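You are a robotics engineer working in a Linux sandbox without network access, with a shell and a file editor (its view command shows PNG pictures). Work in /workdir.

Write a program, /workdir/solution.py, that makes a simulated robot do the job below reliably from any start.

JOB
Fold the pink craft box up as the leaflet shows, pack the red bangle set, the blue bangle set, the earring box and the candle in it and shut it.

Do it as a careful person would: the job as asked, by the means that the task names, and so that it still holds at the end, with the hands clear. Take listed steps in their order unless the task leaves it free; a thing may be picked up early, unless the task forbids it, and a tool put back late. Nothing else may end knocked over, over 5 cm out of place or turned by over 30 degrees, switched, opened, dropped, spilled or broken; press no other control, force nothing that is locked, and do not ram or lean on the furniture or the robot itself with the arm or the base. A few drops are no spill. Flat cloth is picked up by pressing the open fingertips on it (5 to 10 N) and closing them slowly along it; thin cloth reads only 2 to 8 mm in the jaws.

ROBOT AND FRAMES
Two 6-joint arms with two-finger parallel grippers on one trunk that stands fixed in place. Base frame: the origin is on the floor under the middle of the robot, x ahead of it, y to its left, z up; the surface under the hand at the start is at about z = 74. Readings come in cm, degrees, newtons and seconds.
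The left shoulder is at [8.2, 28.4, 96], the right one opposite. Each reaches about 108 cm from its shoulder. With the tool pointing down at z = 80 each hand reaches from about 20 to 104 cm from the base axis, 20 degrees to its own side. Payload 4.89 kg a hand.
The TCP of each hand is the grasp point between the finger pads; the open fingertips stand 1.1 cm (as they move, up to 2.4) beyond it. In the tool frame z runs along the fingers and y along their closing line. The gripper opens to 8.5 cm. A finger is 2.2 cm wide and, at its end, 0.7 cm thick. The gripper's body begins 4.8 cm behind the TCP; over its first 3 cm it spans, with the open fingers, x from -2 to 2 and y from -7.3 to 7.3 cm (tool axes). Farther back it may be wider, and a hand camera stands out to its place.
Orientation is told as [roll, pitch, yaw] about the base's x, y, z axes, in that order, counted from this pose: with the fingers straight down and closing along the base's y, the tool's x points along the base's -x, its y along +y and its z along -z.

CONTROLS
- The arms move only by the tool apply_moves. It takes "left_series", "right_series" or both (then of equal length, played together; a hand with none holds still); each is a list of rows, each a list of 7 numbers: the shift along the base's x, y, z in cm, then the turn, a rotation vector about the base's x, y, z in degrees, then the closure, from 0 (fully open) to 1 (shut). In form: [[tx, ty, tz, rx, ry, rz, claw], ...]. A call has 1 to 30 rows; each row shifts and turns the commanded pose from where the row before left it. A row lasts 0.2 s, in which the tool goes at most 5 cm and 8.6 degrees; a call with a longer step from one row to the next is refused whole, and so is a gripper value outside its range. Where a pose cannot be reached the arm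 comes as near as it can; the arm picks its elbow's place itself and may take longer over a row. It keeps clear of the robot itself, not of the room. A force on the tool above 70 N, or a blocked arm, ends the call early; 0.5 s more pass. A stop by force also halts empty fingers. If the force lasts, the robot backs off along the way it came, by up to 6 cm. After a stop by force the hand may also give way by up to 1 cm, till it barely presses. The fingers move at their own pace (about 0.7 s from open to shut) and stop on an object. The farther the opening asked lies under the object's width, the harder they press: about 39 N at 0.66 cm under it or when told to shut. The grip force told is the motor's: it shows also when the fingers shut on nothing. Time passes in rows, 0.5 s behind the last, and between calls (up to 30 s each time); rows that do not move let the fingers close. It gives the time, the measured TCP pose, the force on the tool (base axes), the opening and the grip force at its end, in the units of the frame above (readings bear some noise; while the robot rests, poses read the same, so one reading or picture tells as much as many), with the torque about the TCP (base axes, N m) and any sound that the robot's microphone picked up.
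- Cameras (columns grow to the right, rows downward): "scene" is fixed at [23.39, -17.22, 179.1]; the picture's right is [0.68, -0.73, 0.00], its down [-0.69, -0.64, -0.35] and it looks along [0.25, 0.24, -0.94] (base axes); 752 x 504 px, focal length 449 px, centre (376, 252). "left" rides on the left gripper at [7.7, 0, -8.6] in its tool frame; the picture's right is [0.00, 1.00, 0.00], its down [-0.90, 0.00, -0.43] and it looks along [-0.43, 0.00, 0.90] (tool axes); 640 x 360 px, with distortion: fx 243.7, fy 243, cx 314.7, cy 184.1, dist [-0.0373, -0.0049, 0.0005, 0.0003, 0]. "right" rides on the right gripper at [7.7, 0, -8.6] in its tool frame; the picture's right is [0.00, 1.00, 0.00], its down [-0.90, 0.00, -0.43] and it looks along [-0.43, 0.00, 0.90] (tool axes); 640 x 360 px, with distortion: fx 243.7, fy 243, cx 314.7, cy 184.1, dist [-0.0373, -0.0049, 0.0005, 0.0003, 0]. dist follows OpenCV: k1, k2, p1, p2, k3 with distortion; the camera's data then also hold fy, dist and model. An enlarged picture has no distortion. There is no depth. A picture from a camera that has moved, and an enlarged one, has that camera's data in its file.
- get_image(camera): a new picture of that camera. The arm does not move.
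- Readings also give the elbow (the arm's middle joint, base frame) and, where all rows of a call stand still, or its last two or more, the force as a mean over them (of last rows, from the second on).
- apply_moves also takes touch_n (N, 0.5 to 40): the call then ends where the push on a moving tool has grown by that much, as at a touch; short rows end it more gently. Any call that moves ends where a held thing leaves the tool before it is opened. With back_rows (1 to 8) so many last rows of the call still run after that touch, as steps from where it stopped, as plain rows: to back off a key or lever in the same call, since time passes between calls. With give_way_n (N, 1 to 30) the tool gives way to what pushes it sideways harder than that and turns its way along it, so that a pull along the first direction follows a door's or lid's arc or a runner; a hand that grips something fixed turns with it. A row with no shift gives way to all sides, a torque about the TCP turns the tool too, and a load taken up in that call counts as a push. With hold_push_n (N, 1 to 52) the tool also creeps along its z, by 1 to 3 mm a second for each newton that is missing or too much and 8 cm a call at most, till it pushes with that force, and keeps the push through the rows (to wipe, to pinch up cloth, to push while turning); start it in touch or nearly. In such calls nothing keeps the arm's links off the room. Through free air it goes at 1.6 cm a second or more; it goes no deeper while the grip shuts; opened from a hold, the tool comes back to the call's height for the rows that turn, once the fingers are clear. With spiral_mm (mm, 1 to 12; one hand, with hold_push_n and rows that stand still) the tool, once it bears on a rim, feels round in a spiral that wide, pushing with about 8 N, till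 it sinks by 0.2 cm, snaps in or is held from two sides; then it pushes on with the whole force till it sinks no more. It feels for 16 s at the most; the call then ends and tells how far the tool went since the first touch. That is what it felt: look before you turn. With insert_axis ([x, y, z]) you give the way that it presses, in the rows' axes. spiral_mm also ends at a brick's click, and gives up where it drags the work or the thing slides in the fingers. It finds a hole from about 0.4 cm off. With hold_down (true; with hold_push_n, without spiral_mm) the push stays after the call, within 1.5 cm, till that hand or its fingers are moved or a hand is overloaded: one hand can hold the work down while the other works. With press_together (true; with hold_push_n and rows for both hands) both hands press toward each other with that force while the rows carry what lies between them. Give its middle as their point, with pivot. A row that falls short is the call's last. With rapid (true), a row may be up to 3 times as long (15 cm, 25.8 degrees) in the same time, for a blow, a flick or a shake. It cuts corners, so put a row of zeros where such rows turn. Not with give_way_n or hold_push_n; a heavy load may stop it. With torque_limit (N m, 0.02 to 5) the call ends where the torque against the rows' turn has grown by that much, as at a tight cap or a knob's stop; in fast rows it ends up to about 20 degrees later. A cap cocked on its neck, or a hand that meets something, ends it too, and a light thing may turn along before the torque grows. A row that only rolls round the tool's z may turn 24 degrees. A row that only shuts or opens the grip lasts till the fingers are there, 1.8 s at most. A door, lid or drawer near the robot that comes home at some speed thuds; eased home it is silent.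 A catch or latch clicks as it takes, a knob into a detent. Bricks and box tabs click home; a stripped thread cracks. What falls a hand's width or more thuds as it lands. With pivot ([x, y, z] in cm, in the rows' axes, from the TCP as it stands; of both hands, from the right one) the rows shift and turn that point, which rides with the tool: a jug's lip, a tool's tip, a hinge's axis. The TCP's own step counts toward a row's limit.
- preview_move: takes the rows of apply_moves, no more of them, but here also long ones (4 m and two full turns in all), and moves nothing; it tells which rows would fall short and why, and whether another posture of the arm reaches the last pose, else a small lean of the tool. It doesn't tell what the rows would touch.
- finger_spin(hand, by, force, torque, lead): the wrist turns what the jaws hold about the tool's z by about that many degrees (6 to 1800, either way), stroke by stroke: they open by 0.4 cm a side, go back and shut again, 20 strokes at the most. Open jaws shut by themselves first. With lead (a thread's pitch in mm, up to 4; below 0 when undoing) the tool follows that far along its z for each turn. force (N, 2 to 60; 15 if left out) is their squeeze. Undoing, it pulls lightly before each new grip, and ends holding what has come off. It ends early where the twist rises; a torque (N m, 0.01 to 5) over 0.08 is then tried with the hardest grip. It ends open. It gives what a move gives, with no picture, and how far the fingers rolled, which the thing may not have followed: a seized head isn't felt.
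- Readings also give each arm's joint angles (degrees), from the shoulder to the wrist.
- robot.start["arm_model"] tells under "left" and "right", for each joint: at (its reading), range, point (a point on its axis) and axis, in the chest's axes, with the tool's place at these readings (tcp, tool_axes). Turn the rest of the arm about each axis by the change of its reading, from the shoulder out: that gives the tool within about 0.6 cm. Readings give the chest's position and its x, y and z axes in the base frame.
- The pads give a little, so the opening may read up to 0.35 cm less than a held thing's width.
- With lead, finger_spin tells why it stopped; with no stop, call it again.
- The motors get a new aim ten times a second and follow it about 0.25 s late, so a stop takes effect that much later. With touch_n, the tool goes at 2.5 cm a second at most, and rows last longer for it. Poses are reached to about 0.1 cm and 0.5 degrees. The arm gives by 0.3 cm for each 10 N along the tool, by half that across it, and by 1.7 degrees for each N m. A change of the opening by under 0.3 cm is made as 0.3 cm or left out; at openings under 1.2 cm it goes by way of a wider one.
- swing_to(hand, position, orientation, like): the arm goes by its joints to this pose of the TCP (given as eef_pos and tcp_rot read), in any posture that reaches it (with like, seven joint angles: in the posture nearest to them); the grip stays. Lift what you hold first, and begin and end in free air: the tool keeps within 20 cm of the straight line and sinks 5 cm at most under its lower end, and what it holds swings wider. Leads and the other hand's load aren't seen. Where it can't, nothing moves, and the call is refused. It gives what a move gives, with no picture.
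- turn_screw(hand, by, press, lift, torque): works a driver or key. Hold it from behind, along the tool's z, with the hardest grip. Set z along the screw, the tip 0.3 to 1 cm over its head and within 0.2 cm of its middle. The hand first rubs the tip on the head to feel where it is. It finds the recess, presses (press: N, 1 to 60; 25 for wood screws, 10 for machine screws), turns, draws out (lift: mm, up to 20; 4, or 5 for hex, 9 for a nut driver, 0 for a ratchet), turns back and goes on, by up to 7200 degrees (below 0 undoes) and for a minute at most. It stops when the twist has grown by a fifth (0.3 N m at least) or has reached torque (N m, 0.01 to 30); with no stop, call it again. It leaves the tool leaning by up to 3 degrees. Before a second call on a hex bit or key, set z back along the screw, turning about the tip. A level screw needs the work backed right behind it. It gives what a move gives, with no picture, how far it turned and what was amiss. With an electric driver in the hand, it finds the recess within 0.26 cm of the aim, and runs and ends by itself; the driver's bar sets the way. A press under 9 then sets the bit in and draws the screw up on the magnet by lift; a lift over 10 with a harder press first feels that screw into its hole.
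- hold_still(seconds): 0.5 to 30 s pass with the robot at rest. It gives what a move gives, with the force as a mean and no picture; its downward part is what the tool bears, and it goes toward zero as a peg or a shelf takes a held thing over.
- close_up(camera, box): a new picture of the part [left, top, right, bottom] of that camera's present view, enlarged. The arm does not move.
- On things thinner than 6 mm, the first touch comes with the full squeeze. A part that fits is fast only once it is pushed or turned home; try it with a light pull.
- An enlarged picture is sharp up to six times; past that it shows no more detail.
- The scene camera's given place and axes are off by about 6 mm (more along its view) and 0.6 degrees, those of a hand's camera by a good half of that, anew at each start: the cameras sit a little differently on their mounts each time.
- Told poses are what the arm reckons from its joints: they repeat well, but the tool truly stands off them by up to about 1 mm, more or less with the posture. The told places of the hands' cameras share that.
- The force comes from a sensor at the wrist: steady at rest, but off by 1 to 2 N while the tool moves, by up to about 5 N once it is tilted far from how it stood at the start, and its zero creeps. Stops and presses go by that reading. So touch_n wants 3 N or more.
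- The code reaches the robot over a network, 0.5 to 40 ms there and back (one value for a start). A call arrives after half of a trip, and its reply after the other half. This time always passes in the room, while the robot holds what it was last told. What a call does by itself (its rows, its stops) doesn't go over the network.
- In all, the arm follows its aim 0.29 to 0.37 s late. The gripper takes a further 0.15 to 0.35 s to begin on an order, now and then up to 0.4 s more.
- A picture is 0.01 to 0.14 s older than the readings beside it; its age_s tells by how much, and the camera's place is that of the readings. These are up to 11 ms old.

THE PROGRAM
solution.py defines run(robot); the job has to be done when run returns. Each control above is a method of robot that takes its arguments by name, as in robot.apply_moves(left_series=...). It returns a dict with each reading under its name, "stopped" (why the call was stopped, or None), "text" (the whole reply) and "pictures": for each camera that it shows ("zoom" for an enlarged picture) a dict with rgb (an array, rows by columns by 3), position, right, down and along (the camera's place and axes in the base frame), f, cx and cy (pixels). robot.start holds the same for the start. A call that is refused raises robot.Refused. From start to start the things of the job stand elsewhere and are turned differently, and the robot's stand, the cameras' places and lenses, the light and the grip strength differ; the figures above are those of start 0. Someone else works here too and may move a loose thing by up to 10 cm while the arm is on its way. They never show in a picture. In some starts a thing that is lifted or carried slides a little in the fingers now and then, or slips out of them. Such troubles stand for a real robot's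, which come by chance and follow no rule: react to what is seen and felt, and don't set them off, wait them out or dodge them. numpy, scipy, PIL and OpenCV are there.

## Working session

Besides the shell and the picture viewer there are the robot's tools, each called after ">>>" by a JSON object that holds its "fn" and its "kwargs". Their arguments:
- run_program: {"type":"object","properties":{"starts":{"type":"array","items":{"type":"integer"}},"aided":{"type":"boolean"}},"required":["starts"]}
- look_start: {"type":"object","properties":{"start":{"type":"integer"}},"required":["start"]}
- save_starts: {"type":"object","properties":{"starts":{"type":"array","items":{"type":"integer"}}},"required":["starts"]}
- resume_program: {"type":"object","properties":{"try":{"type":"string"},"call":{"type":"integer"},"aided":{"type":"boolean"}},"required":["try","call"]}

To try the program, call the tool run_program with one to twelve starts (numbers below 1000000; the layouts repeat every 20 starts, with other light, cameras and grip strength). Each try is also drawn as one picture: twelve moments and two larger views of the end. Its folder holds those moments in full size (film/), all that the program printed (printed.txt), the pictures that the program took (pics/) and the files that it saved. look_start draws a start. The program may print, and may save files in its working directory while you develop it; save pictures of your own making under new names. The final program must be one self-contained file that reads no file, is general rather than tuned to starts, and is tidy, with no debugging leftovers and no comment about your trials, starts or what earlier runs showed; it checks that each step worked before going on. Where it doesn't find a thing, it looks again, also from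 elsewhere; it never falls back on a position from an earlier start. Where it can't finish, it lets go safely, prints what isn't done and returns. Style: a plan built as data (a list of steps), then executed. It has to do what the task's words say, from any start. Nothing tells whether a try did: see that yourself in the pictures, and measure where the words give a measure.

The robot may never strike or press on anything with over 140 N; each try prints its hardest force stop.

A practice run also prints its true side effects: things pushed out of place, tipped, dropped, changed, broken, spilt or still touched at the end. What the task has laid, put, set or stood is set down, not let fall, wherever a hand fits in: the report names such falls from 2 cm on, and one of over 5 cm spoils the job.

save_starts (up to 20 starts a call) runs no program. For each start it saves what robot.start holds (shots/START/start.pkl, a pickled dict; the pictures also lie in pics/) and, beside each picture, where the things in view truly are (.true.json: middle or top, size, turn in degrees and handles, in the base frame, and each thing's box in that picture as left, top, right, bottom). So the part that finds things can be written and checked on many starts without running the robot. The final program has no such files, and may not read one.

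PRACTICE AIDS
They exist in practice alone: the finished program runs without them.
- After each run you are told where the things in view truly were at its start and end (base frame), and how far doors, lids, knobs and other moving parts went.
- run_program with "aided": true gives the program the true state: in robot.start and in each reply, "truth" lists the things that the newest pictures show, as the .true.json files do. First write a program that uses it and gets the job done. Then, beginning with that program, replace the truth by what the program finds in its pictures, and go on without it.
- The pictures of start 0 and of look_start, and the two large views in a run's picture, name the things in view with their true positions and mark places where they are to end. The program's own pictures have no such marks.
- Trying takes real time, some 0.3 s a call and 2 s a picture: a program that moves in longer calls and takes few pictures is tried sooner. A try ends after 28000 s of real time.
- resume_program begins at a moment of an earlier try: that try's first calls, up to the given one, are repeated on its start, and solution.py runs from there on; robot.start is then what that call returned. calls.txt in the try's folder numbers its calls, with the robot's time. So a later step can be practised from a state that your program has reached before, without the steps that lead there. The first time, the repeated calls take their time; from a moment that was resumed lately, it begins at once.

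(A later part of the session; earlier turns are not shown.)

```bash
cd /workdir && cat src/a_base.py src/b_box.py src/c_arm.py src/d_see.py
```

```text
"""Fold the pink mailer box, pack the four gifts in it and shut it.

Lengths are in cm, angles in degrees. The box frame has its origin on the table under the
middle of the box's floor, u towards the lid, v to the left and z up.
"""
import re
from collections import namedtuple
from contextlib import suppress
from itertools import product

import cv2
import numpy as np
from scipy.optimize import least_squares
from scipy.spatial.transform import Rotation

U, V, Z = np.eye(3)
HANDS = ("left", "right")
SIDE = {"left": 1, "right": -1}
OTHER = {"left": "right", "right": "left"}
TABLE_GUESS = 74.0


class Trouble(Exception):
    """A step did not work out."""


class NoRoom(Trouble):
    """The hands have no room for a step."""


class OutOfReach(Trouble):
    """An arm stopped short of a pose."""


def vec(*values):
    return np.array(values, float)


def norm(v):
    return np.linalg.norm(v, axis=-1)


def unit(v):
    return v / norm(v)[..., None]


def sin(angle):
    return np.sin(np.radians(angle))


def cos(angle):
    return np.cos(np.radians(angle))


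def wrap(angle):
    return (angle + 180) % 360 - 180


def turn(rotvec):
    return Rotation.from_rotvec(rotvec, degrees=True).as_matrix()


def steps(first, last, step):
    """Evenly spaced values from first to last, at most step apart."""
    return np.linspace(first, last, int(np.ceil(abs(last - first) / step - 1e-9)) + 1)


def arc(hinge, out, radius, angle, off=0.0):
    """Point on a panel that lay along `out` and is raised by `angle`; `off` its outer face."""
    along, normal = cos(angle) * out + sin(angle) * Z, sin(angle) * out - cos(angle) * Z
    return hinge + radius * along + off * normal


# ----------------------------------------------------------------------------- the box
# The blank is a tree of flat panels. Each is given by its parent, a point on its crease,
# the way it points from there when flat, and its outline on the flat blank. The floor's angle
# tells how far the box is tipped over its back crease.

CARD = 0.3
Panel = namedtuple("Panel", "parent hinge out outline length normals offsets pink")


def make_panel(parent, hinge, out, outline, creases=(0,)):
    """`creases` numbers the sides of the outline that are folds rather than cut edges."""
    outline = np.array(outline, float)
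    sides = np.roll(outline, -1, 0) - outline
    normals = unit(np.stack([sides[:, 1], -sides[:, 0], 0 * sides[:, 0]], 1))
    normals *= np.sign(((outline - outline.mean(0)) * normals[:, :2]).sum(1))[:, None]
    offsets = (normals[:, :2] * outline).sum(1)
    pink = [k in creases for k in range(len(outline))] + [True, True]
    hinge = vec(*hinge, CARD / 2)
    return Panel(parent, hinge, out, outline, ((outline - hinge[:2]) @ out[:2]).max(),
                 np.vstack([normals, Z, -Z]), np.r_[offsets, CARD, 0], np.array(pink))


def strip(u0, u1, half0, half1=None):
    half1 = half1 or half0
    return [(u0, half0), (u0, -half0), (u1, -half1), (u1, half1)]


def make_blank():
    panels = {
        "floor": make_panel(None, (7.17, 0), -U, strip(-7.17, 7.17, 8.15), (0, 1, 2, 3)),
        "front wall": make_panel("floor", (-7.17, 0), -U, strip(-7.17, -11.72, 8.3), (0, 2)),
        "wall top": make_panel("front wall", (-11.72, 0), -U, strip(-11.72, -12.35, 7.9), (0, 2)),
        "inner wall": make_panel("wall top", (-12.35, 0), -U, strip(-12.35, -16.7, 7.9, 7.6)),
        "back wall": make_panel("floor", (7.17, 0), U, strip(7.17, 11.66, 8.15), (0, 2)),
        "lid": make_panel("back wall", (11.66, 0), U, strip(11.66, 24.95, 7.7), (0, 1, 2, 3)),
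        "flap": make_panel("lid", (24.95, 0), U, strip(24.95, 28.75, 7.3, 6.1))}
    for name, s in SIDE.items():
        def mirror(*points):
            return [(u, s * v) for u, v in points]
        side = name + " side"
        panels[side] = make_panel("floor", (0, s * 8.15), s * V, mirror(
            (-6.85, 8.15), (6.85, 8.15), (6.85, 12.7), (-6.85, 12.7)), (0, 1, 3))
        panels[name + " front ear"] = make_panel(side, (-6.85, s * 8.15), -U, mirror(
            (-6.85, 12.45), (-6.85, 8.45), (-12.65, 8.45), (-12.65, 11.45), (-10.8, 12.45)))
        panels[name + " back ear"] = make_panel(side, (6.85, s * 8.15), U, mirror(
            (6.85, 12.45), (6.85, 8.45), (12.1, 8.45), (12.1, 11.45), (10.2, 12.45)))
        panels[name + " wing"] = make_panel("lid", (18.3, s * 7.7), s * V, mirror(
            (24.3, 7.7), (12.3, 7.7), (12.7, 8.8), (13.5, 9.7), (14.7, 10.6), (16.4, 11.45), (23, 11.45)))
    return panels


PANELS = make_blank()


def outline_points(spacing):
    """Points along all edges of both faces of each panel, with the edges' directions."""
    found = {}
    for name, panel in PANELS.items():
        rows = []
        for a, b, out in zip(panel.outline, np.roll(panel.outline, -1, 0), panel.normals):
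            count = int(norm(b - a) / spacing)
            rows += [(*(a + (b - a) * (k + 0.5) / count), z, *out) for k in range(count) for z in (0, CARD)
                     if count < 5 or 0 < k < count - 1]
        rows = np.array(rows)
        on_tab = (rows[:, 0] < -16.6) & (abs(abs(rows[:, 1]) - 4.5) < 2)
        found[name] = rows[~on_tab]
    return found


def face_points(spacing):
    """Points spread over the middle plane of each panel."""
    found = {}
    for name, panel in PANELS.items():
        low, high = panel.outline.min(0) + 0.3, panel.outline.max(0) - 0.3
        grid = vec(*product(steps(low[0], high[0], spacing), steps(low[1], high[1], spacing), [CARD / 2]))
        found[name] = grid[(grid @ panel.normals.T < panel.offsets).all(1)]
    return found


EDGE_POINTS, FACE_POINTS = outline_points(0.6), face_points(1.5)


class Box:
    """Where the box stands and how far each crease is folded."""

    def __init__(self, x, y, heading, table, angles=None):
        self.x, self.y, self.heading, self.table = x, y, heading, table
        self.angles = dict(angles or dict.fromkeys(PANELS, 0.0))

    def but(self, angles=(), shift=(0, 0, 0, 0)):
        return Box(*(vec(self.x, self.y, self.heading, self.table) + shift), {**self.angles, **dict(angles)})

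    @property
    def origin(self):
        return vec(self.x, self.y, self.table)

    @property
    def axes(self):
        return turn(self.heading * Z)

    def to_base(self, points):
        return np.asarray(points, float) @ self.axes.T + self.origin

    def from_base(self, points):
        return (points - self.origin) @ self.axes

    def poses(self, ways):
        """Hand poses given in the box frame, in the base frame."""
        poses = np.array(ways, float).reshape(-1, 7)
        poses[:, :3] = self.to_base(poses[:, :3])
        poses[:, 3:5] = poses[:, 3:5] @ self.axes[:2, :2].T
        poses[:, 5] += self.heading
        return poses

    def frames(self):
        """For each panel, the turn and shift that take it from the flat blank to its place."""
        folds = turn([np.cross(p.out, Z) * self.angles[name] for name, p in PANELS.items()])
        frames = {None: (self.axes, self.origin)}
        for fold, (name, panel) in zip(folds, PANELS.items()):
            axes, shift = frames[panel.parent]
            frames[name] = axes @ fold, shift + axes @ (panel.hinge - fold @ panel.hinge)
        del frames[None]
        return frames

    def place(self, points):
        return np.vstack([points[name][:, :3] @ axes.T + shift for name, (axes, shift) in self.frames().items()])

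    def balls(self):
        """Small balls on the parts of the box that stand up."""
        points = self.place(FACE_POINTS)
        points = points[points[:, 2] > self.table + 1]
        return np.c_[points, np.full(len(points), 0.4)]

    def cast(self, eye, rays, names=PANELS):
        """For each ray, how far off it meets the card (or inf), and whether that is pink there."""
        depth, pink = np.full(len(rays), np.inf), np.zeros(len(rays), bool)
        frames = self.frames()
        for name in names:
            (axes, shift), panel = frames[name], PANELS[name]
            normals = panel.normals @ axes.T
            slope = normals @ rays.T + 1e-12
            reach = (panel.offsets - normals @ (eye - shift))[:, None] / slope
            entry = np.where(slope < 0, reach, 0)
            near = entry.max(0)
            hit = (near < np.where(slope > 0, reach, np.inf).min(0)) & (near < depth) & (near > 0)
            depth[hit], pink[hit] = near[hit], panel.pink[entry[:, hit].argmax(0)]
        return depth, pink


def carried_by(name):
    """The panel and all that hang on it."""
    return [name] + [n for child, p in PANELS.items() if p.parent == name for n in carried_by(child)]


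# ----------------------------------------------------------------------------- the arms
# A hand's pose is [x, y, z, lean x, lean y, yaw, gap]: the TCP, the way and amount that the
# gripper's body leans, its yaw (0: camera towards -x, closing along y) and its opening.

OPEN = 8.52
PAD, PAD_WIDTH = 0.7, 2.2
SHOULDER = vec(6, 42, 96)
UPPER_ARM, FOREARM, ARM_OFFSET, WRIST_LINK, WRIST_TO_TCP = 42.5, 39.2, 13.4, 10.0, 24.2
SHOULDER_BASE, BASE_RADIUS = vec(3, 45.4, 94.6), 19.8
ROLL_LIMIT = 162


def tip_length(gap):
    """How far the fingertips stand beyond the TCP."""
    return np.sqrt(5.75 ** 2 - (gap / 2 - 0.57) ** 2) - 3.36


def tilt(lean):
    lean = np.asarray(lean, float)
    return turn(np.stack([-lean[..., 1], lean[..., 0], 0 * lean[..., 0]], -1))


def tool_axes(pose):
    return tilt(pose[..., 3:5]) @ turn(pose[..., 5:6] * Z) * vec(-1, 1, -1)


def way(at, lean=(0, 0), gap=0.0, off=(0, 0), yaw=0.0):
    """The pose that brings the point `off` from the middle of the fingertips to `at`."""
    tcp = np.asarray(at, float) + tilt(lean[:2]) @ vec(-off[0], -off[1], tip_length(gap))
    return vec(*tcp, lean[0], lean[1], yaw, gap)


def posture(hand, poses):
    """Joint places of an arm for the poses, and by how much it is within its range."""
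    side, axes = SIDE[hand], tool_axes(poses)
    down = axes[:, :, 2]
    shoulder = SHOULDER * vec(1, side, 1)
    wrist = poses[:, :3] - WRIST_TO_TCP * down
    rel = wrist - shoulder
    swing = np.degrees(np.arctan2(rel[:, 1], rel[:, 0])
                       + side * np.arcsin(np.clip(ARM_OFFSET / norm(rel[:, :2]), 0, 1)))
    ahead = np.stack([cos(swing), sin(swing), 0 * swing], 1)
    inward = side * np.cross(ahead, Z)
    link = side * unit(np.cross(inward, down))
    knee = wrist - WRIST_LINK * link
    end = knee - ARM_OFFSET * inward - shoulder
    span = norm(end)
    rise = np.arctan2(end[:, 2], (end * ahead).sum(1)) + np.arccos(np.clip(
        (UPPER_ARM ** 2 + span ** 2 - FOREARM ** 2) / (2 * UPPER_ARM * span), -1, 1))
    elbow = shoulder + UPPER_ARM * (np.cos(rise)[:, None] * ahead + np.sin(rise)[:, None] * Z)
    across = axes[:, :, 0]
    roll = np.degrees(np.arctan2((np.cross(link, across) * down).sum(1), -(link * across).sum(1)))
    roll = poses[:, 5] - swing + wrap(roll - poses[:, 5] + swing)
    from_base = norm(end + shoulder - 2 * inward - SHOULDER_BASE * vec(1, side, 1)) - BASE_RADIUS
    spare = np.min([UPPER_ARM + FOREARM - 1 - span, (ROLL_LIMIT - abs(roll)) / 3, from_base], 0)
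    return dict(shoulder=shoulder + 0 * wrist, elbow=elbow, end=end + shoulder, knee=knee, wrist=wrist,
                inward=inward, link=link, axes=axes, swing=swing, from_base=from_base, spare=spare)


def hand_balls(poses):
    """Balls (x, y, z, radius) that cover the gripper; the first four are the finger pads."""
    half, tip = poses[:, 6] / 2, tip_length(poses[:, 6])
    balls = [(0, s * (half + out), tip - back, r)
             for out, back, r in ((0.35, 0.8, 1.0), (0.5, 2.7, 1.2)) for s in (1, -1)]
    for s in (1, -1):
        balls += [(0, s * (half + 1.5), tip - 5.0, 1.7), (0, s * (0.6 * half + 3.0), tip - 7.2, 1.9),
                  (0, s * (0.25 * half + 4.4), tip - 9.3, 2.0), (0, s * (0.5 * half + 0.5), tip - 7.0, 2.0)]
    balls += [(0, 0, -7.5, 3.4), (0, 0, -10.5, 4.2), (0, 0, -14, 4.2), (0, 0, -17.5, 4.2),
              (8.2, 0, -9.6, 2.9), (5.5, 0, -12, 2.2), (-4.2, 0, -11.5, 2.7)]
    local = np.stack([np.stack(np.broadcast_arrays(*ball, half)[:4], 1) for ball in balls], 1)
    local[..., :3] = poses[:, None, :3] + local[..., :3] @ tool_axes(poses).transpose(0, 2, 1)
    return local


def arm_balls(hand, poses):
    """Balls that cover the gripper and the arm."""
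    p = posture(hand, poses)
    inward, down = p["inward"], p["axes"][:, :, 2]
    tubes = [(p["wrist"] + 3 * down, p["wrist"] - 3 * down, 4.4, 3),
             (p["knee"] + 5 * p["link"], p["knee"] - 3 * p["link"], 4.4, 3),
             (p["end"] + 8 * inward, p["end"] - 2 * inward, 4.4, 4),
             (p["end"], p["elbow"], 4.9, 10),
             (p["elbow"] + 16 * inward, p["elbow"] + 2 * inward, 6.5, 4),
             (p["elbow"] + 13.8 * inward, p["shoulder"] + 13.8 * inward, 6.3, 9)]
    balls = [np.c_[a + (b - a) * t, np.full(len(poses), r)] for a, b, r, n in tubes for t in np.linspace(0, 1, n)]
    return np.concatenate([hand_balls(poses), np.stack(balls, 1)], 1)


def room(balls, others):
    """For each set of balls, its least distance from the other balls."""
    a, b = balls.reshape(-1, 4).astype(np.float32), others.reshape(-1, 4).astype(np.float32)
    square = (a[:, :3] ** 2).sum(1)[:, None] + (b[:, :3] ** 2).sum(1) - 2 * a[:, :3] @ b[:, :3].T
    distance = (np.sqrt(np.maximum(square, 0)) - b[:, 3]).min(1, initial=99) - a[:, 3]
    return distance.reshape(len(balls), -1).min(1)


# ----------------------------------------------------------------------------- seeing

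class View:
    """A picture with its camera, and the robot's parts that may hide things in it."""

    def __init__(self, camera, picture, mount, balls):
        self.camera, self.balls = camera, balls
        self.rgb = np.asarray(picture["rgb"], np.float32)
        self.told_eye = vec(*picture["position"])
        self.told_axes = np.array([picture[k] for k in ("right", "down", "along")], float).T
        self.focal = vec(picture["f"], picture.get("fy", picture["f"]))
        self.centre = vec(picture["cx"], picture["cy"])
        self.dist = picture.get("dist", [0] * 5)
        self.size = vec(*self.rgb.shape[1::-1])
        self.set_mount(mount)
        self.set_grey(self.commonest_colour(cv2.resize(self.rgb, (96, 64), interpolation=cv2.INTER_AREA)))

    def set_mount(self, mount):
        """`mount`: the camera's true shift and turn from its told place, in its own axes."""
        self.eye = self.told_eye + self.told_axes @ mount[:3]
        self.axes = self.told_axes @ turn(mount[3:])

    @staticmethod
    def commonest_colour(colours):
        colours = colours.reshape(-1, 3) + 1
        lit = colours[(colours.max(1) < 250) & (colours[:, 1] > 70)]
        tints = np.log(lit[:, ::2] / lit[:, 1:2]) if len(lit) > 20 else np.zeros((1, 2))
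        tint = tints[np.argsort(tints[:, 0])[len(tints) // 4]]
        for width in (0.12, 0.08, 0.05, 0.04):
            tint = np.median(tints[norm(tints - tint) <= max(width, norm(tints - tint).min())], 0)
        return np.exp([tint[0], 0, tint[1]])

    def set_grey(self, grey):
        """Take out the colour cast and work out how pink each pixel is (table 0, card 1)."""
        self.colour = self.rgb / grey.astype(np.float32)
        red, green, blue = cv2.split(self.colour)
        self.tint = red - green + np.minimum(blue - green, 0)
        self.pink = np.clip(cv2.GaussianBlur(self.tint / (red + green + 30), (0, 0), 0.7) / 0.15, 0, 1)

    def balance_on_table(self, box):
        around = box.to_base(vec(*product(steps(-12, 26, 1), (-15, -14, 14, 15), [0])))
        pixels = self.project(around)
        good = self.shows(around, pixels) & np.isinf(box.cast(self.eye, around - self.eye)[0])
        if good.sum() > 30:
            self.set_grey(self.commonest_colour(self.sample(cv2.blur(self.rgb, (5, 5)), pixels[good])))

    def bend(self, flat):
        k1, k2, p1, p2, k3 = self.dist
        x, y = flat[..., 0], flat[..., 1]
        r2 = np.minimum(x * x + y * y, 3.0)
        gain = 1 + r2 * (k1 + r2 * (k2 + r2 * k3))
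        return np.stack([x * gain + 2 * p1 * x * y + p2 * (r2 + 2 * x * x),
                         y * gain + 2 * p2 * x * y + p1 * (r2 + 2 * y * y)], -1)

    def project(self, points):
        local = (points - self.eye) @ self.axes
        return self.centre + self.focal * self.bend(local[..., :2] / np.maximum(local[..., 2:], 1e-2))

    def rays(self, pixels):
        bent = flat = (pixels - self.centre) / self.focal
        for _ in range(6):
            flat = flat + bent - self.bend(flat)
        return unit(np.c_[flat, np.ones(len(flat))] @ self.axes.T)

    def within(self, pixels, border=3):
        return ((pixels > border) & (pixels < self.size - border - 1)).all(-1)

    def shows(self, points, pixels):
        """Which points are in the picture and not behind the robot."""
        rays, balls = points - self.eye, self.balls[:, :3] - self.eye
        along = unit(rays) @ balls.T
        hidden = ((balls ** 2).sum(1) - along ** 2 < self.balls[:, 3] ** 2) & (along > 0)
        hidden &= (along < norm(rays)[:, None] + 1) & (norm(balls) > self.balls[:, 3] + 2)
        return self.within(pixels) & ~hidden.any(1)

    @staticmethod
    def sample(image, pixels):
        flat = np.clip(pixels, -9, 9999).reshape(-1, 2).astype(np.float32)
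        padded = np.resize(flat, (len(flat) // 1000 + 1, 1000, 2))
        values = cv2.remap(image, padded, None, cv2.INTER_LINEAR, borderMode=cv2.BORDER_REPLICATE)
        return values.reshape(-1, *image.shape[2:])[:len(flat)].reshape(pixels.shape[:-1] + image.shape[2:])


def search(box, views, reach, swing):
    """The best place for the box within `reach` and `swing` of where it is thought to be."""
    faces = box.from_base(box.place(FACE_POINTS))
    rim = box.from_base(box.place({n: p[:, :3] + 1.6 * p[:, 3:] for n, p in EDGE_POINTS.items()}))
    probes = []
    for view in views:
        bare = rim[np.isinf(box.cast(view.eye, box.to_base(rim) - view.eye)[0])]
        inside, outside = faces[::len(faces) // 70], bare[::max(1, len(bare) // 70)]
        weights = np.r_[np.full(len(inside), 1 / len(inside)), np.full(len(outside), -1 / max(1, len(outside)))]
        probes.append((view, cv2.GaussianBlur(view.pink, (0, 0), 2), np.vstack([inside, outside]), weights))
    for step, turn_step in ((2.0, 6.0), (0.7, 2.0), (0.3, 0.8)):
        shifts = vec(*product(steps(-reach, reach, step), steps(-reach, reach, step), [0]))
        turns = steps(-swing, swing, turn_step)
        scores = np.zeros((len(turns), len(shifts)))
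        for (view, pink, points, weights), (k, angle) in product(probes, enumerate(turns)):
            pixels = view.project(box.but(shift=(0, 0, angle, 0)).to_base(points) + shifts[:, None])
            scores[k] += (view.sample(pink, pixels) * view.within(pixels)) @ weights
        k, j = np.unravel_index(scores.argmax(), scores.shape)
        box = box.but(shift=(*shifts[j, :2], turns[k], 0))
        reach, swing = 1.4 * step, 1.5 * turn_step
    return box


def match_edges(box, view, span):
    """Pair the box's pink outlines with those in the picture, within `span` pixels.

    Returns the points' numbers, the outlines' normals in the picture, the pixels found,
    and how many points should have been found.
    """
    points = box.place(EDGE_POINTS)
    pixels = view.project(points)
    index = np.flatnonzero(view.shows(points, pixels))
    pixels = pixels[index]
    ahead = view.project(box.place({n: p[:, :3] + 0.05 * np.cross(Z, p[:, 3:]) for n, p in EDGE_POINTS.items()})[index])
    normals = unit((ahead - pixels + 1e-9)[:, ::-1] * (1, -1))
    probes = pixels[:, None] + vec(-2.5, -0.4, 0.4, 2.5)[:, None] * normals[:, None]
    pink = box.cast(view.eye, view.rays(probes.reshape(-1, 2)))[1].reshape(-1, 4)
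    keep = (pink[:, 0] == pink[:, 1]) & (pink[:, 1] != pink[:, 2]) & (pink[:, 2] == pink[:, 3])
    index, pixels, normals = index[keep], pixels[keep], normals[keep] * np.where(pink[keep, :1], 1, -1)
    if not len(index):
        return index, normals, pixels, 0
    offsets = np.arange(-span, span + 0.1, 0.5)
    profile = view.sample(view.pink, pixels[:, None] + offsets[:, None] * normals[:, None])
    falls = (profile[:, :-1] >= 0.6) & (profile[:, 1:] < 0.6)
    shift = offsets[np.where(falls, abs(offsets[:-1]), 99).argmin(1)]
    window = np.arange(-2.5, 2.6, 0.5)
    for _ in range(2):
        tint = view.sample(view.tint, pixels[:, None] + (shift[:, None] + window)[..., None] * normals[:, None])
        high, low = tint[:, :2].mean(1), tint[:, -2:].mean(1)
        level = (tint - low[:, None]) / np.maximum(high - low, 1)[:, None]
        shift = shift + np.clip(0.5 * level.sum(1) - 2.75, -1.5, 1.5)
    found = falls.any(1) & (high - low > np.maximum(5, 0.35 * high))
    return index[found], normals[found], (pixels + shift[:, None] * normals)[found], len(index)


def fit_box(box, views, loose=(), mounts=None, spans=(12, 6, 3, 3)):
    """Fit the box's place and the creases `loose` to the outlines in the views.

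    With `mounts`, the cameras' mounts are fitted too, and the table's height a little. Returns the box
    and, for each view, the share and number of its outline points that agree.
    """
    cameras = list(mounts or ())
    slack = np.r_[0.7, 0.7, 2.0, 0.02 if mounts else 1e-4, [8.0] * len(loose), [0.4] * 6 * len(cameras)]
    state = np.zeros(len(slack))

    def apply(values):
        for view in views if mounts else ():
            view.set_mount(values[4 + len(loose):].reshape(-1, 6)[cameras.index(view.camera)])
        return box.but({n: box.angles[n] + d for n, d in zip(loose, values[4:])}, values[:4])

    def errors(values):
        points = apply(values).place(EDGE_POINTS)
        return [((view.project(points[index]) - found) * normals).sum(1)
                for view, (index, normals, found, _) in zip(views, matches)]

    for span in spans:
        matches = [match_edges(apply(state), view, span) for view in views]
        start, error = state, np.concatenate(errors(state))
        slopes = np.stack([(np.concatenate(errors(state + 0.01 * e)) - error) / 0.01 for e in np.eye(len(state))], 1)
        for scale in np.geomspace(span, span / 5, 6):
            weights = 0.3 / (1 + ((error + slopes @ (state - start)) / scale) ** 2) ** 2
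            system = slopes.T @ (weights[:, None] * slopes) + np.diag(slack ** -2.0)
            state = start - np.linalg.solve(system, slopes.T @ (weights * error) + start / slack ** 2)
    agree = np.array([(abs(e) < 1.3).sum() for e in errors(state)])
    for camera, mount in zip(cameras, state[4 + len(loose):].reshape(-1, 6)):
        mounts[camera] = mount
    return apply(state), agree / np.maximum([m[3] for m in matches], 1), agree


def foldings(name):
    """The ways in which a crease may stand, with the creases next to it that move along."""
    if name == "front wall":
        curls = ((0, 0), (8, 27), (30, 10), (20, 50), (50, 45), (30, 72), (72, 62), (50, 90), (90, 90))
        return [{name: a, "wall top": top, "inner wall": inner}
                for a, (top, inner) in product((0, 15, 30, 42, 55, 72, 90), curls) if a > 50 or top + inner < 110]
    if name == "lid":
        return [{"back wall": back, name: a} for back, a in product(steps(30, 90, 12), steps(0, 90, 10))]
    if name == "floor":
        return [{name: a * tipped, "back wall": a} for a, tipped in product(steps(0, 56, 8), (0, 1))]
    return [{name: a} for a in steps(0, 120, 4)]


def scan_crease(box, views, name):
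    """The folding of a crease that explains the pictures best."""
    ways = foldings(name)
    moving = carried_by(next(iter(ways[0])))
    ways.append({})
    trials = [box.but(folding) for folding in ways]
    swept = np.vstack([t.place({n: p[:len(p) * (n in moving)] for n, p in EDGE_POINTS.items()}) for t in trials])
    scores = np.zeros(len(trials))
    for view in views:
        seen = view.project(swept)
        seen = seen[view.shows(swept, seen)]
        if len(seen) < 20:
            continue
        mask = np.zeros(view.pink.shape, np.uint8)
        cv2.fillConvexPoly(mask, cv2.convexHull(seen.astype(np.int32)), 1)
        pixels = np.argwhere(mask)[:, ::-1]
        pixels = pixels[np.random.default_rng(0).permutation(len(pixels))[:5000]].astype(float)
        rays = view.rays(pixels)
        clear = view.shows(view.eye + rays * norm(swept.mean(0) - view.eye), pixels)
        rays, evidence = rays[clear], view.sample(view.pink, pixels[clear]) - 0.6
        depth, pink = box.cast(view.eye, rays, [n for n in PANELS if n not in moving])
        for k, trial in enumerate(trials):
            near, its_pink = trial.cast(view.eye, rays, moving)
            scores[k] += evidence @ np.where(near < depth, its_pink, pink)
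    return ways[scores.argmax()] if scores.any() else {}
```

```bash
cd /workdir && cat src/e_gift.py src/f_move.py src/g_job.py
```

```text
# ----------------------------------------------------------------------------- the gifts
# A gift's outline is a rounded rectangle. It is coloured all over, except for what shows
# inside a `wall` at the top and down to the share `hollow` of its height. `spot` is its
# place in the box.

Kind = namedtuple("Kind", "length width height corner wall hollow hue spread spot")
KINDS = {"red bangle set": Kind(5.6, 5.6, 1.8, 2.8, 0.35, 1, 360, 13, (-2.3, 3.2)),
         "blue bangle set": Kind(5.6, 5.6, 1.8, 2.8, 0.35, 1, 246, 38, (2.85, -3.2)),
         "earring box": Kind(5.2, 4.0, 1.9, 0.1, 9, 0, 183, 18, (3.3, 3.5)),
         "candle": Kind(4.8, 4.8, 1.8, 2.4, 0.4, 0, 35, 14, (-2.7, -3.6))}
LEVELS = np.linspace(1, 0, 5)
WINDOW = vec(*[(x, y, 0) for x, y in product(steps(-4.2, 4.2, 0.2), repeat=2) if np.hypot(x, y) < 4.2])


def colour_map(view, kind, in_box):
    """How much each pixel has the gift's colour, from 0 to 1. Shaded card is nearly red."""
    hue, saturation, value = cv2.split(cv2.cvtColor(cv2.GaussianBlur(view.colour, (0, 0), 0.7), cv2.COLOR_RGB2HSV))
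    least = 0.2 if abs(wrap(kind.hue)) > 20 else 0.4 if in_box else 0.26
    return (np.clip((saturation * value / (value + 6) - least) / 0.12, 0, 1)
            * np.clip((kind.spread - abs(wrap(hue - kind.hue))) / 5, 0, 1))


class Gift:
    """A gift's place: its middle, the way its length points and the height of its foot."""

    def __init__(self, kind, x, y, yaw, foot):
        self.kind, self.at, self.yaw, self.foot = kind, vec(x, y), yaw, foot
        self.round = kind.length == kind.width

    def distance(self, points):
        """How far points (x, y) are outside the outline."""
        kind, axes = self.kind, vec((cos(self.yaw), -sin(self.yaw)), (sin(self.yaw), cos(self.yaw)))
        over = abs((points - self.at) @ axes) - vec(kind.length, kind.width) / 2 + kind.corner
        return (np.hypot(*np.maximum(over, 0).T).T + np.minimum(np.maximum(over[..., 0], over[..., 1]), 0)
                - kind.corner)

    def balls(self):
        """Balls that fill the gift."""
        grid = vec(*product(steps(-2.4, 2.4, 0.6), repeat=2)) + self.at
        grid = grid[self.distance(grid) < -0.7]
        return np.c_[grid, np.full(len(grid), self.foot + 1), np.full(len(grid), 0.9)]

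    def cover(self, crossings, blur):
        """How much of its colour shows along rays, given where these cross its levels."""
        distance = self.distance(crossings)
        through = distance[1 - LEVELS <= self.kind.hollow].max(0) + self.kind.wall
        return np.clip(0.5 + np.minimum(-distance.min(0), through) / blur, 0, 1)

    def window(self, view, colour, box, every):
        """The unhidden rays around the gift: where they cross its levels, and their colour."""
        points = WINDOW[::every] + vec(*self.at, self.foot + self.kind.height / 2)
        points = points[view.shows(points, view.project(points))]
        points = points[box.cast(view.eye, points - view.eye)[0] > 1]
        share = (self.foot + self.kind.height * LEVELS[:, None] - view.eye[2]) / (points[:, 2] - view.eye[2])
        return (view.eye + share[..., None] * (points - view.eye))[..., :2], view.sample(colour, view.project(points))


def fit_gift(gift, views, colours, box):
    """Fit a gift to the views. Returns it and how well its colour agrees, from 0 to 1."""
    def placed(values):
        return Gift(gift.kind, values[0], values[1], 20 * values[2], gift.foot)

    for blur, every in ((0.8, 4), (0.25, 1 + len(views) // 4)):
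        windows = [gift.window(view, colour, box, every) for view, colour in zip(views, colours)]
        crossings, seen = np.hstack([w[0] for w in windows]), np.hstack([w[1] for w in windows])
        if len(seen) * every < 0.5 * len(WINDOW):
            return gift, 0.0
        yaws = [gift.yaw] if gift.round or blur < 0.5 else steps(0, 165, 15)
        start = min((vec(*gift.at, yaw / 20) for yaw in yaws),
                    key=lambda values: abs(placed(values).cover(crossings, blur) - seen).sum())
        gift = placed(start + least_squares(lambda d: np.r_[placed(start + d).cover(crossings, blur) - seen, 0.1 * d],
                                            np.zeros(3), method="lm", xtol=1e-3, ftol=1e-3, max_nfev=30).x)
        cover = gift.cover(crossings, blur)
        agreement = np.minimum(cover, seen).sum() / max(np.maximum(cover, seen).sum(), 150 / every)
        if agreement < 0.25:
            break
    return gift, agreement


def find_gift(kind, views, box, near, reach, height=0.0):
    """The best match for a gift within `reach` of a point, at a height over the table, and how well it agrees."""
    colours, guesses = [colour_map(view, kind, height > 0) for view in views], []
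    foot = box.table + height
    for view, colour in zip(views, colours):
        grow = int(np.clip(0.5 * view.focal[0] / (view.eye[2] - foot), 2, 10)) * 2 + 1
        stats = cv2.connectedComponentsWithStats(cv2.dilate((colour > 0.5).astype(np.uint8), np.ones((grow, grow))))[2]
        rays = view.rays(stats[1:, :2] + stats[1:, 2:4] / 2)
        lengths = (foot + 1 - view.eye[2]) / np.minimum(rays[:, 2], -0.05)
        spots = (view.eye + lengths[:, None] * rays)[:, :2]
        sizes = (stats[1:, 2:4].max(1) - grow) * lengths / view.focal[0]
        for spot in spots[(sizes > 3.2) & (sizes < 16) & (norm(spots - near) < reach)]:
            if all(norm(spot - other) > 1.5 for other in guesses):
                guesses.append(spot)
    found = [fit_gift(Gift(kind, *spot, 0, foot), views, colours, box) for spot in guesses]
    return max(found + [(None, 0.01)], key=lambda match: match[1])


# ----------------------------------------------------------------------------- moving

FAST = 4.5


class Rig:
    """The robot's two hands, moved by poses in the base frame."""

    def __init__(self, robot):
        self.robot, self.reading, self.heard, self.carrier = robot, dict(robot.start), "", None
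        self.pose = {hand: vec(0, 0, 0, 0, 0, 0, self.reading[hand + "_gripper_width"]) for hand in HANDS}
        self.mounts = {camera: np.zeros(6) for camera in (*HANDS, "scene")}
        for hand in HANDS:
            self.sync(hand)

    def measured(self, hand):
        axes = Rotation.from_euler("xyz", self.reading[hand + "_tcp_rot"], degrees=True).as_matrix()
        lean = np.degrees(axes[:2, 2] / np.sinc(np.arccos(min(axes[2, 2], 1)) / np.pi))
        spin = tilt(lean).T @ axes
        pose = vec(*self.reading[hand + "_eef_pos"], *lean, np.degrees(np.arctan2(spin[1, 0], spin[0, 0])),
                   self.reading[hand + "_gripper_width"])
        pose[5] = self.pose[hand][5] + wrap(pose[5] - self.pose[hand][5])
        return pose

    def sync(self, hand):
        """Go on from where the hand truly is."""
        self.pose[hand] = np.r_[self.measured(hand)[:6], self.pose[hand][6]]

    def clicked(self):
        """Whether both tabs have been heard going home."""
        return self.heard.count("click") > 1

    def balls(self, hand):
        return arm_balls(hand, self.measured(hand)[None])[0]

    def view(self, camera, picture=None):
        picture = picture or self.robot.get_image(camera=camera)["pictures"][camera]
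        return View(camera, picture, self.mounts[camera], np.vstack([self.balls(hand) for hand in HANDS]))

    def track(self, paths, speed, still=0):
        """The poses, row by row, that take the hands through their paths side by side."""
        chains = {hand: np.vstack([self.pose[hand], path]) for hand, path in paths.items()}
        legs = np.array([np.diff(chain, axis=0) for chain in chains.values()])
        turning = np.hypot(1.05 * norm(legs[..., 3:5]), legs[..., 5])
        counts = np.ceil(np.maximum(norm(legs[..., :3]) / speed, turning / 7.5).max(0) + 1e-9).astype(int)
        times = np.concatenate([[0]] + [k + np.arange(1, n + 1) / n for k, n in enumerate(counts)]
                               + [[len(counts)] * still])
        return {hand: np.stack([np.interp(times, np.arange(len(chain)), c) for c in chain.T], 1)
                for hand, chain in chains.items()}

    @staticmethod
    def rows(track):
        axes = tool_axes(track)
        turns = Rotation.from_matrix(axes[1:] @ axes[:-1].transpose(0, 2, 1)).as_rotvec(degrees=True)
        return np.c_[np.diff(track[:, :3], axis=0), turns, np.clip(1 - track[1:, 6] / OPEN, 0, 1)].round(5).tolist()

    def play(self, paths, speed=FAST, still=0, **options):
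        """Move the hands, `speed` cm a row at most. Returns whether a touch ended the move."""
        tracks = self.track(paths, speed, still)
        for first in range(0, len(next(iter(tracks.values()))) - 1, 30):
            parts = {hand: track[first:first + 31] for hand, track in tracks.items()}
            reply = self.robot.apply_moves(**{h + "_series": self.rows(part) for h, part in parts.items()}, **options)
            self.reading = {**self.reading, **reply}
            self.heard += "".join(line for line in reply["text"].splitlines() if "heard" in line)
            short = "".join(line for line in reply["text"].splitlines() if "out of reach" in line)
            stop = reply["stopped"] or short
            row = int((re.findall(r"row (\d+)", stop) or [30])[0])
            for hand, part in parts.items():
                self.pose[hand] = part[:row + 1][-1].copy()
                if stop:
                    self.sync(hand)
            if "as was asked" in stop:
                return True
            if "left the tool" in stop and not self.carrier:
                rest = {hand: track[min(first + row, len(track) - 1):] for hand, track in tracks.items()}
                return self.play(rest, speed, **options)
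            if stop:
                raise (OutOfReach if stop == short else Trouble)(stop.split(";")[0])
        return False


class Hand:
    """One hand at work: it keeps its chosen path's yaw and is moved by ways in the box frame."""

    def __init__(self, job, name, path, choice):
        self.job, self.rig, self.name, self.choice = job, job.rig, name, choice
        self.yaw, self.path = path[0, 5], path - path[0, 5] * np.eye(7)[5]

    def poses(self, ways):
        poses = self.job.box.poses(ways)
        now = self.rig.pose[self.name][5]
        poses[:, 5] = now + wrap(poses[:, 5] + self.yaw - now)
        return poses

    def go(self, ways, speed=2.0, still=0, **options):
        return self.rig.play({self.name: self.poses(ways)}, speed, still, **options)

    def shift(self, by, speed=2.0, still=0, **options):
        goal = self.rig.pose[self.name] + np.r_[self.job.box.axes @ by, 0, 0, 0, 0]
        return self.rig.play({self.name: [goal]}, speed, still, **options)

    def grip(self, gap):
        """Set the opening; returns the opening that came about."""
        self.rig.play({self.name: [np.r_[self.rig.pose[self.name][:6], gap]]}, still=2)
        return self.gap()

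    def gap(self):
        return self.rig.measured(self.name)[6]

    def rise(self, by):
        with suppress(OutOfReach):
            self.shift(by * Z, 2.5)
        self.rig.sync(self.name)

    def force(self):
        return vec(*self.rig.reading[self.name + "_force"]) @ self.job.box.axes

    def tip(self, off=0 * U):
        """Where the point `off` from the middle of the fingertips truly is."""
        pose, box = self.rig.measured(self.name), self.job.box
        return box.from_base(pose[:3] + tilt(pose[3:5]) @ (box.axes @ off - tip_length(pose[6]) * Z))


# ----------------------------------------------------------------------------- planning

LEAFLET_SLOPE, LEAFLET_HEIGHT = 0.72, 28.0
BEAM_FRONT, BEAM_TOP = 16.5, 80.0
FINGER_BALLS = 12
PARK = {hand: vec(42, 33 * side, 96, 0, 0, 0, OPEN) for hand, side in SIDE.items()}
# Room that a hand likes to have: to its joint limits, the robot's beam, the leaflet, the
# gifts, the box and the other arm.
COMFORT = vec(4, 1, 2, 1.5, 1.5, 1.9)
ARM_GAP = 1.2
LIKENESS = vec(4, 4, 4, 12, 12, 35)
NOTHING = np.zeros((0, 4))

# Ways of doing one thing: for each, a path of poses in the box frame and what it costs.
Options = namedtuple("Options", "paths costs")
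Fit = namedtuple("Fit", "score share box")


def options(paths, yaws, costs=None):
    """Each path with each yaw; long paths are thinned out."""
    paths = np.array(paths, float)
    paths = paths[:, np.linspace(0, paths.shape[1] - 1, min(paths.shape[1], 20)).round().astype(int)]
    return Options(np.vstack([paths + yaw * np.eye(7)[5] for yaw in yaws]),
                   np.tile(np.zeros(len(paths)) if costs is None else costs, len(yaws)))


def raised(pose, by):
    return pose + by * np.eye(7)[2]


def drawn_back(pose, by):
    """The pose moved back along the fingers."""
    return pose + np.r_[by * tilt(pose[3:5])[:, 2], 0, 0, 0, 0]


def strain(clearances, comfort):
    """The cost of tight room; no room costs without end."""
    return np.where(clearances < 0, np.inf, 3 * (np.maximum(comfort - clearances, 0) / comfort) ** 2)


class Job:
    """What is known of the scene, and moves that keep clear of it."""

    def __init__(self, robot):
        self.rig = Rig(robot)
        self.box = Box(48, 0, 0, TABLE_GUESS)
        self.fence = np.zeros((0, 3))
        self.gifts, self.locked, self.taken_from = {}, {}, None
        self.chosen, self.shunned = [], []

    def set_fence(self):
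        """The leaflet's stand leans back from somewhere behind all that lies on the table."""
        if not len(self.fence):
            self.fence = vec(*[(cos(a), sin(a), -999) for a in self.box.heading + steps(-40, 40, 20)])
        seen = np.vstack([self.box.place(EDGE_POINTS), self.gift_balls()[:, :3]])[:, :2]
        self.fence[:, 2] = np.maximum(self.fence[:, 2], (seen @ self.fence[:, :2].T).max(0) + 0.5)

    def nudge_box(self, by):
        self.box = self.box.but(shift=(*(self.box.axes @ by)[:2], 0, 0))

    def gift_balls(self):
        return np.vstack([gift.balls() for gift in self.gifts.values()] + [NOTHING])

    def clearances(self, hand, poses, card, touching=False):
        """For each pose, the room to the joint limits, the beam, the leaflet, the gifts and `card`."""
        balls = hand_balls(poses)
        if self.rig.carrier == hand:
            load = poses[:, None, :3] + vec((1.9, 0, 1.7), (-1.9, 0, 1.7)) @ tool_axes(poses).transpose(0, 2, 1)
            balls = np.hstack([balls, np.concatenate([load, np.ones((len(poses), 2, 1))], 2)])
        x, z, radius = balls[..., 0], balls[..., 2], balls[..., 3]
        height = z - self.box.table
        beam = np.hypot(np.maximum(x - BEAM_FRONT, 0), np.maximum(z - BEAM_TOP, 0)) - radius
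        beam[:, :FINGER_BALLS] -= 1.5
        slant = (self.fence[:, 2] - balls[..., :2] @ self.fence[:, :2].T).min(-1, initial=99) + LEAFLET_SLOPE * height
        leaflet = np.maximum(slant / np.hypot(1, LEAFLET_SLOPE), height - LEAFLET_HEIGHT) - radius + 2
        return np.c_[posture(hand, poses)["spare"], beam.min(1), leaflet.min(1),
                     room(balls, self.gift_balls()) + 0.5, room(balls[:, FINGER_BALLS * touching:], card) + 0.3]

    def rate(self, hand, choices, card, touching):
        """The options' paths for this hand in the base frame, and their whole costs. Ways that failed cost more."""
        paths = self.box.poses(choices.paths).reshape(choices.paths.shape)
        roll = paths[:, 0, 5] - posture(hand, paths[:, 0])["swing"]
        paths[..., 5] += (wrap(roll) - roll)[:, None]
        least = self.clearances(hand, paths.reshape(-1, 7), card, touching).reshape(len(paths), -1, 5).min(1)
        travel = paths[:, 0] - self.rig.pose[hand]
        across = np.maximum(-SIDE[hand] * paths[:, 0, 1], 0)
        costs = (choices.costs + strain(least, COMFORT[:5]).sum(1) + abs(wrap(roll)) / 300 + (across / 12) ** 2
                 + np.maximum(norm(travel[:, :3]) / 4.5, abs(travel[:, 5]) / 7.5) / 40)
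        for its_hand, pose, _ in self.shunned:
            costs += (its_hand == hand) * np.exp(-norm(wrap(paths[:, 0, :6] - pose[:6]) / LIKENESS) ** 2)
        return paths, costs

    def rate_beside(self, hand, choices, card, touching):
        """Like `rate`, but the costs come from a function of the other arm's balls."""
        paths, costs = self.rate(hand, choices, card, touching)
        balls = arm_balls(hand, paths.reshape(-1, 7)).reshape(len(paths), -1, 4)

        def costs_beside(others, limit=np.inf):
            apart, some = np.full(len(paths), -1.0), costs < limit
            if some.any():
                apart[some] = room(balls[some], others) - ARM_GAP
            return costs + 2 * strain(apart, COMFORT[5])
        return paths, costs_beside

    def choose(self, works, helps=None, later=None, states=(), hands=HANDS, both_touch=False, gripping=False,
               card=None):
        """Share a task out between the hands, with the box as it is and in the other `states`.

        The helping hand must also have room for one of the options `later` once the work is done.
        Returns (hand, first pose, option's number) for the working hand, then for the helping one.
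        """
        card = self.box.balls() if card is None else card
        swept = card if both_touch else np.vstack([card] + [self.box.but(state).balls() for state in states])
        best, plan = np.inf, None
        for hand in hands:
            paths, costs = self.rate(hand, works, card, not gripping)
            its_paths, its_costs = self.rate_beside(OTHER[hand], helps, swept, both_touch) if helps else (None, None)
            later_costs = self.rate_beside(OTHER[hand], later, card, True)[1] if later else None
            for k in np.argsort(costs):
                total, shares, balls = costs[k], [(hand, paths[k, 0], k)], arm_balls(hand, paths[k])
                if helps:
                    totals = its_costs(balls, best - total if total < best else 0)
                    total += totals.min()
                    shares.append((OTHER[hand], its_paths[totals.argmin(), 0], totals.argmin()))
                if later and total < best:
                    total += later_costs(balls[-1]).min()
                if total < best:
                    best, plan = total, shares
        if plan is None:
            raise NoRoom("there is no room for the hands")
        self.chosen = plan
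        return plan

    def route(self, hand, goal):
        """A way through free air from where the hand is to the pose `goal`, or None."""
        start, card, others = self.rig.pose[hand], self.box.balls(), self.rig.balls(OTHER[hand])

        def measure(poses):
            return np.c_[self.clearances(hand, poses, card), room(arm_balls(hand, poses), others) - ARM_GAP]

        def moved(pose, height, ahead=0, aside=0):
            return pose + vec(ahead, aside * SIDE[hand], max(0, self.box.table + height - pose[2]), 0, 0, 0, 0)

        first, last = measure(vec(start, goal))
        if last[5] < 0:
            return None
        wanted = np.minimum(np.minimum(first, last) - 0.4, (1, 0.5, 2, 2, 0.5 if self.rig.carrier else 1.8, 1.5))
        wanted[3:5] = np.maximum(wanted[3:5], 0.5)
        detours = sorted(product((0, 10, 15, 24, 33), (0, 14, -10), (0, 8, 18, 30)),
                         key=lambda d: (abs(d[1]), d[0] * (9 if self.rig.carrier else 1) + 1.5 * d[2]))
        best = -0.8, None
        for height, *shift in detours:
            if shift[0] and best[1]:
                break
            path = [moved(start, height), moved(start, height, *shift),
                    moved(goal, height, *shift), moved(goal, height), goal]
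            path = [p for p, after in zip(path, path[1:]) if (p != after).any() and (p != start).any()] + [goal]
            poses = self.rig.track({hand: path}, 2.5)[hand]
            rooms = measure(poses)
            for end in (start, goal):
                rooms[norm(np.delete(poses - end, 2, 1)) < 0.5, 3:5] = np.inf
            margin = (rooms - wanted).min()
            if rooms[:, 5].min() < min(first[5], 0) - 0.1:
                continue
            if margin >= 0:
                return path
            best = max(best, (margin, path), key=lambda b: b[0])
        return best[1]

    def fly(self, hand, goal, make_way=True):
        """Bring a hand to a pose in free air and let it come to rest."""
        for attempt in range(3):
            path = None if make_way and attempt == 2 else self.route(hand, goal)
            for mover, aside in ((OTHER[hand], 0), (OTHER[hand], 10), (hand, 0), (OTHER[hand], 20)) * make_way:
                if path is None:
                    with suppress(NoRoom):
                        self.park(mover, aside)
                    path = self.route(hand, goal)
            if path is None:
                raise NoRoom(f"no free way for the {hand} hand")
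            with suppress(OutOfReach):
                self.rig.play({hand: path}, 3.0 if self.rig.carrier else FAST, still=1)
            self.rig.sync(hand)
            if norm(self.rig.pose[hand][:3] - goal[:3]) < 0.6 and abs(self.rig.pose[hand] - goal)[3:6].max() < 3:
                return
        raise Trouble(f"the {hand} hand does not get to its place")

    def park(self, hand, aside=0):
        yaw, gap = self.rig.pose[hand][5:]
        place = PARK[hand][:3] + aside * SIDE[hand] * V
        self.fly(hand, np.r_[place, 0, 0, np.clip(yaw, -100, 100), gap], make_way=False)

    def arrive(self, plan):
        """Bring the hands to their first poses, the one that is in the other's way first."""
        order = list(plan)
        if len(order) > 1 and self.route(*order[0][:2]) is None:
            order.reverse()
        for hand, pose, _ in order + order[:-1]:
            if norm(self.rig.pose[hand] - pose) > 3 or abs(self.rig.pose[hand] - pose)[[0, 1, 2, 6]].max() > 0.7:
                self.fly(hand, pose)

    def take_places(self, works, helps=None, **conditions):
        """Bring the hands over their places and look; begin anew where the box has been moved.

        Returns the hands, each with its option's number in `choice`.
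        """
        for _ in range(3):
            plan, before = self.choose(works, helps, **conditions), self.box
            self.arrive(plan)
            self.look()
            if norm(self.box.origin - before.origin) < 1.2 and abs(self.box.heading - before.heading) < 4:
                return [Hand(self, hand, choices.paths[k], k) for (hand, _, k), choices in zip(plan, (works, helps))]
        raise Trouble("the box does not stay in one place")

    def join(self, hand, choices):
        """Bring a hand to the best of its options beside the other one, which stays where it is."""
        paths, costs_beside = self.rate_beside(hand, choices, self.box.balls(), True)
        costs = costs_beside(self.rig.balls(OTHER[hand]))
        for k in np.argsort(costs)[:np.isfinite(costs).sum()]:
            if self.route(hand, paths[k, 0]):
                self.fly(hand, paths[k, 0], make_way=False)
                return Hand(self, hand, choices.paths[k], k)
        raise Trouble(f"there is no room for the {hand} hand")

    def views(self, cameras=HANDS):
        views = [self.rig.view(camera) for camera in cameras]
        for view in views:
            view.balance_on_table(self.box)
        return views

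    def look(self, *creases):
        """Bring the box's place and folds up to date; `creases` may stand at any angle."""
        def fitted(box):
            loose = [name for name in PANELS if name in creases or box.angles[name] and name not in self.locked]
            box, shares, counts = fit_box(box, views, loose)
            expected = max((counts / np.maximum(shares, 0.01)).sum(), 80)
            return Fit(3 * counts.sum() - expected, counts.sum() / expected, box)

        def refolded(box):
            fit = fitted(box)
            for name in creases:
                box = fit.box.but(scan_crease(fit.box, views, name))
                if norm(box.place(EDGE_POINTS) - fit.box.place(EDGE_POINTS)).max() > 1.2:
                    fit = max(fit, fitted(box), key=lambda fit: fit.score)
            return fit

        views = self.views()
        fit = refolded(self.box.but(self.locked))
        if fit.share < 0.6:
            all_views = views + self.views(["scene"])
            for floor in {0.0, self.locked.get("floor", self.box.angles["back wall"])}:
                moved = search(self.box.but({**self.locked, "floor": floor}), all_views, 16, 30)
                fit = max(fit, refolded(moved), key=lambda fit: fit.score)
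        if fit.share < 0.4:
            raise Trouble("the box is not seen where it should be")
        self.box = fit.box
        return [self.box.angles[name] for name in creases]
```

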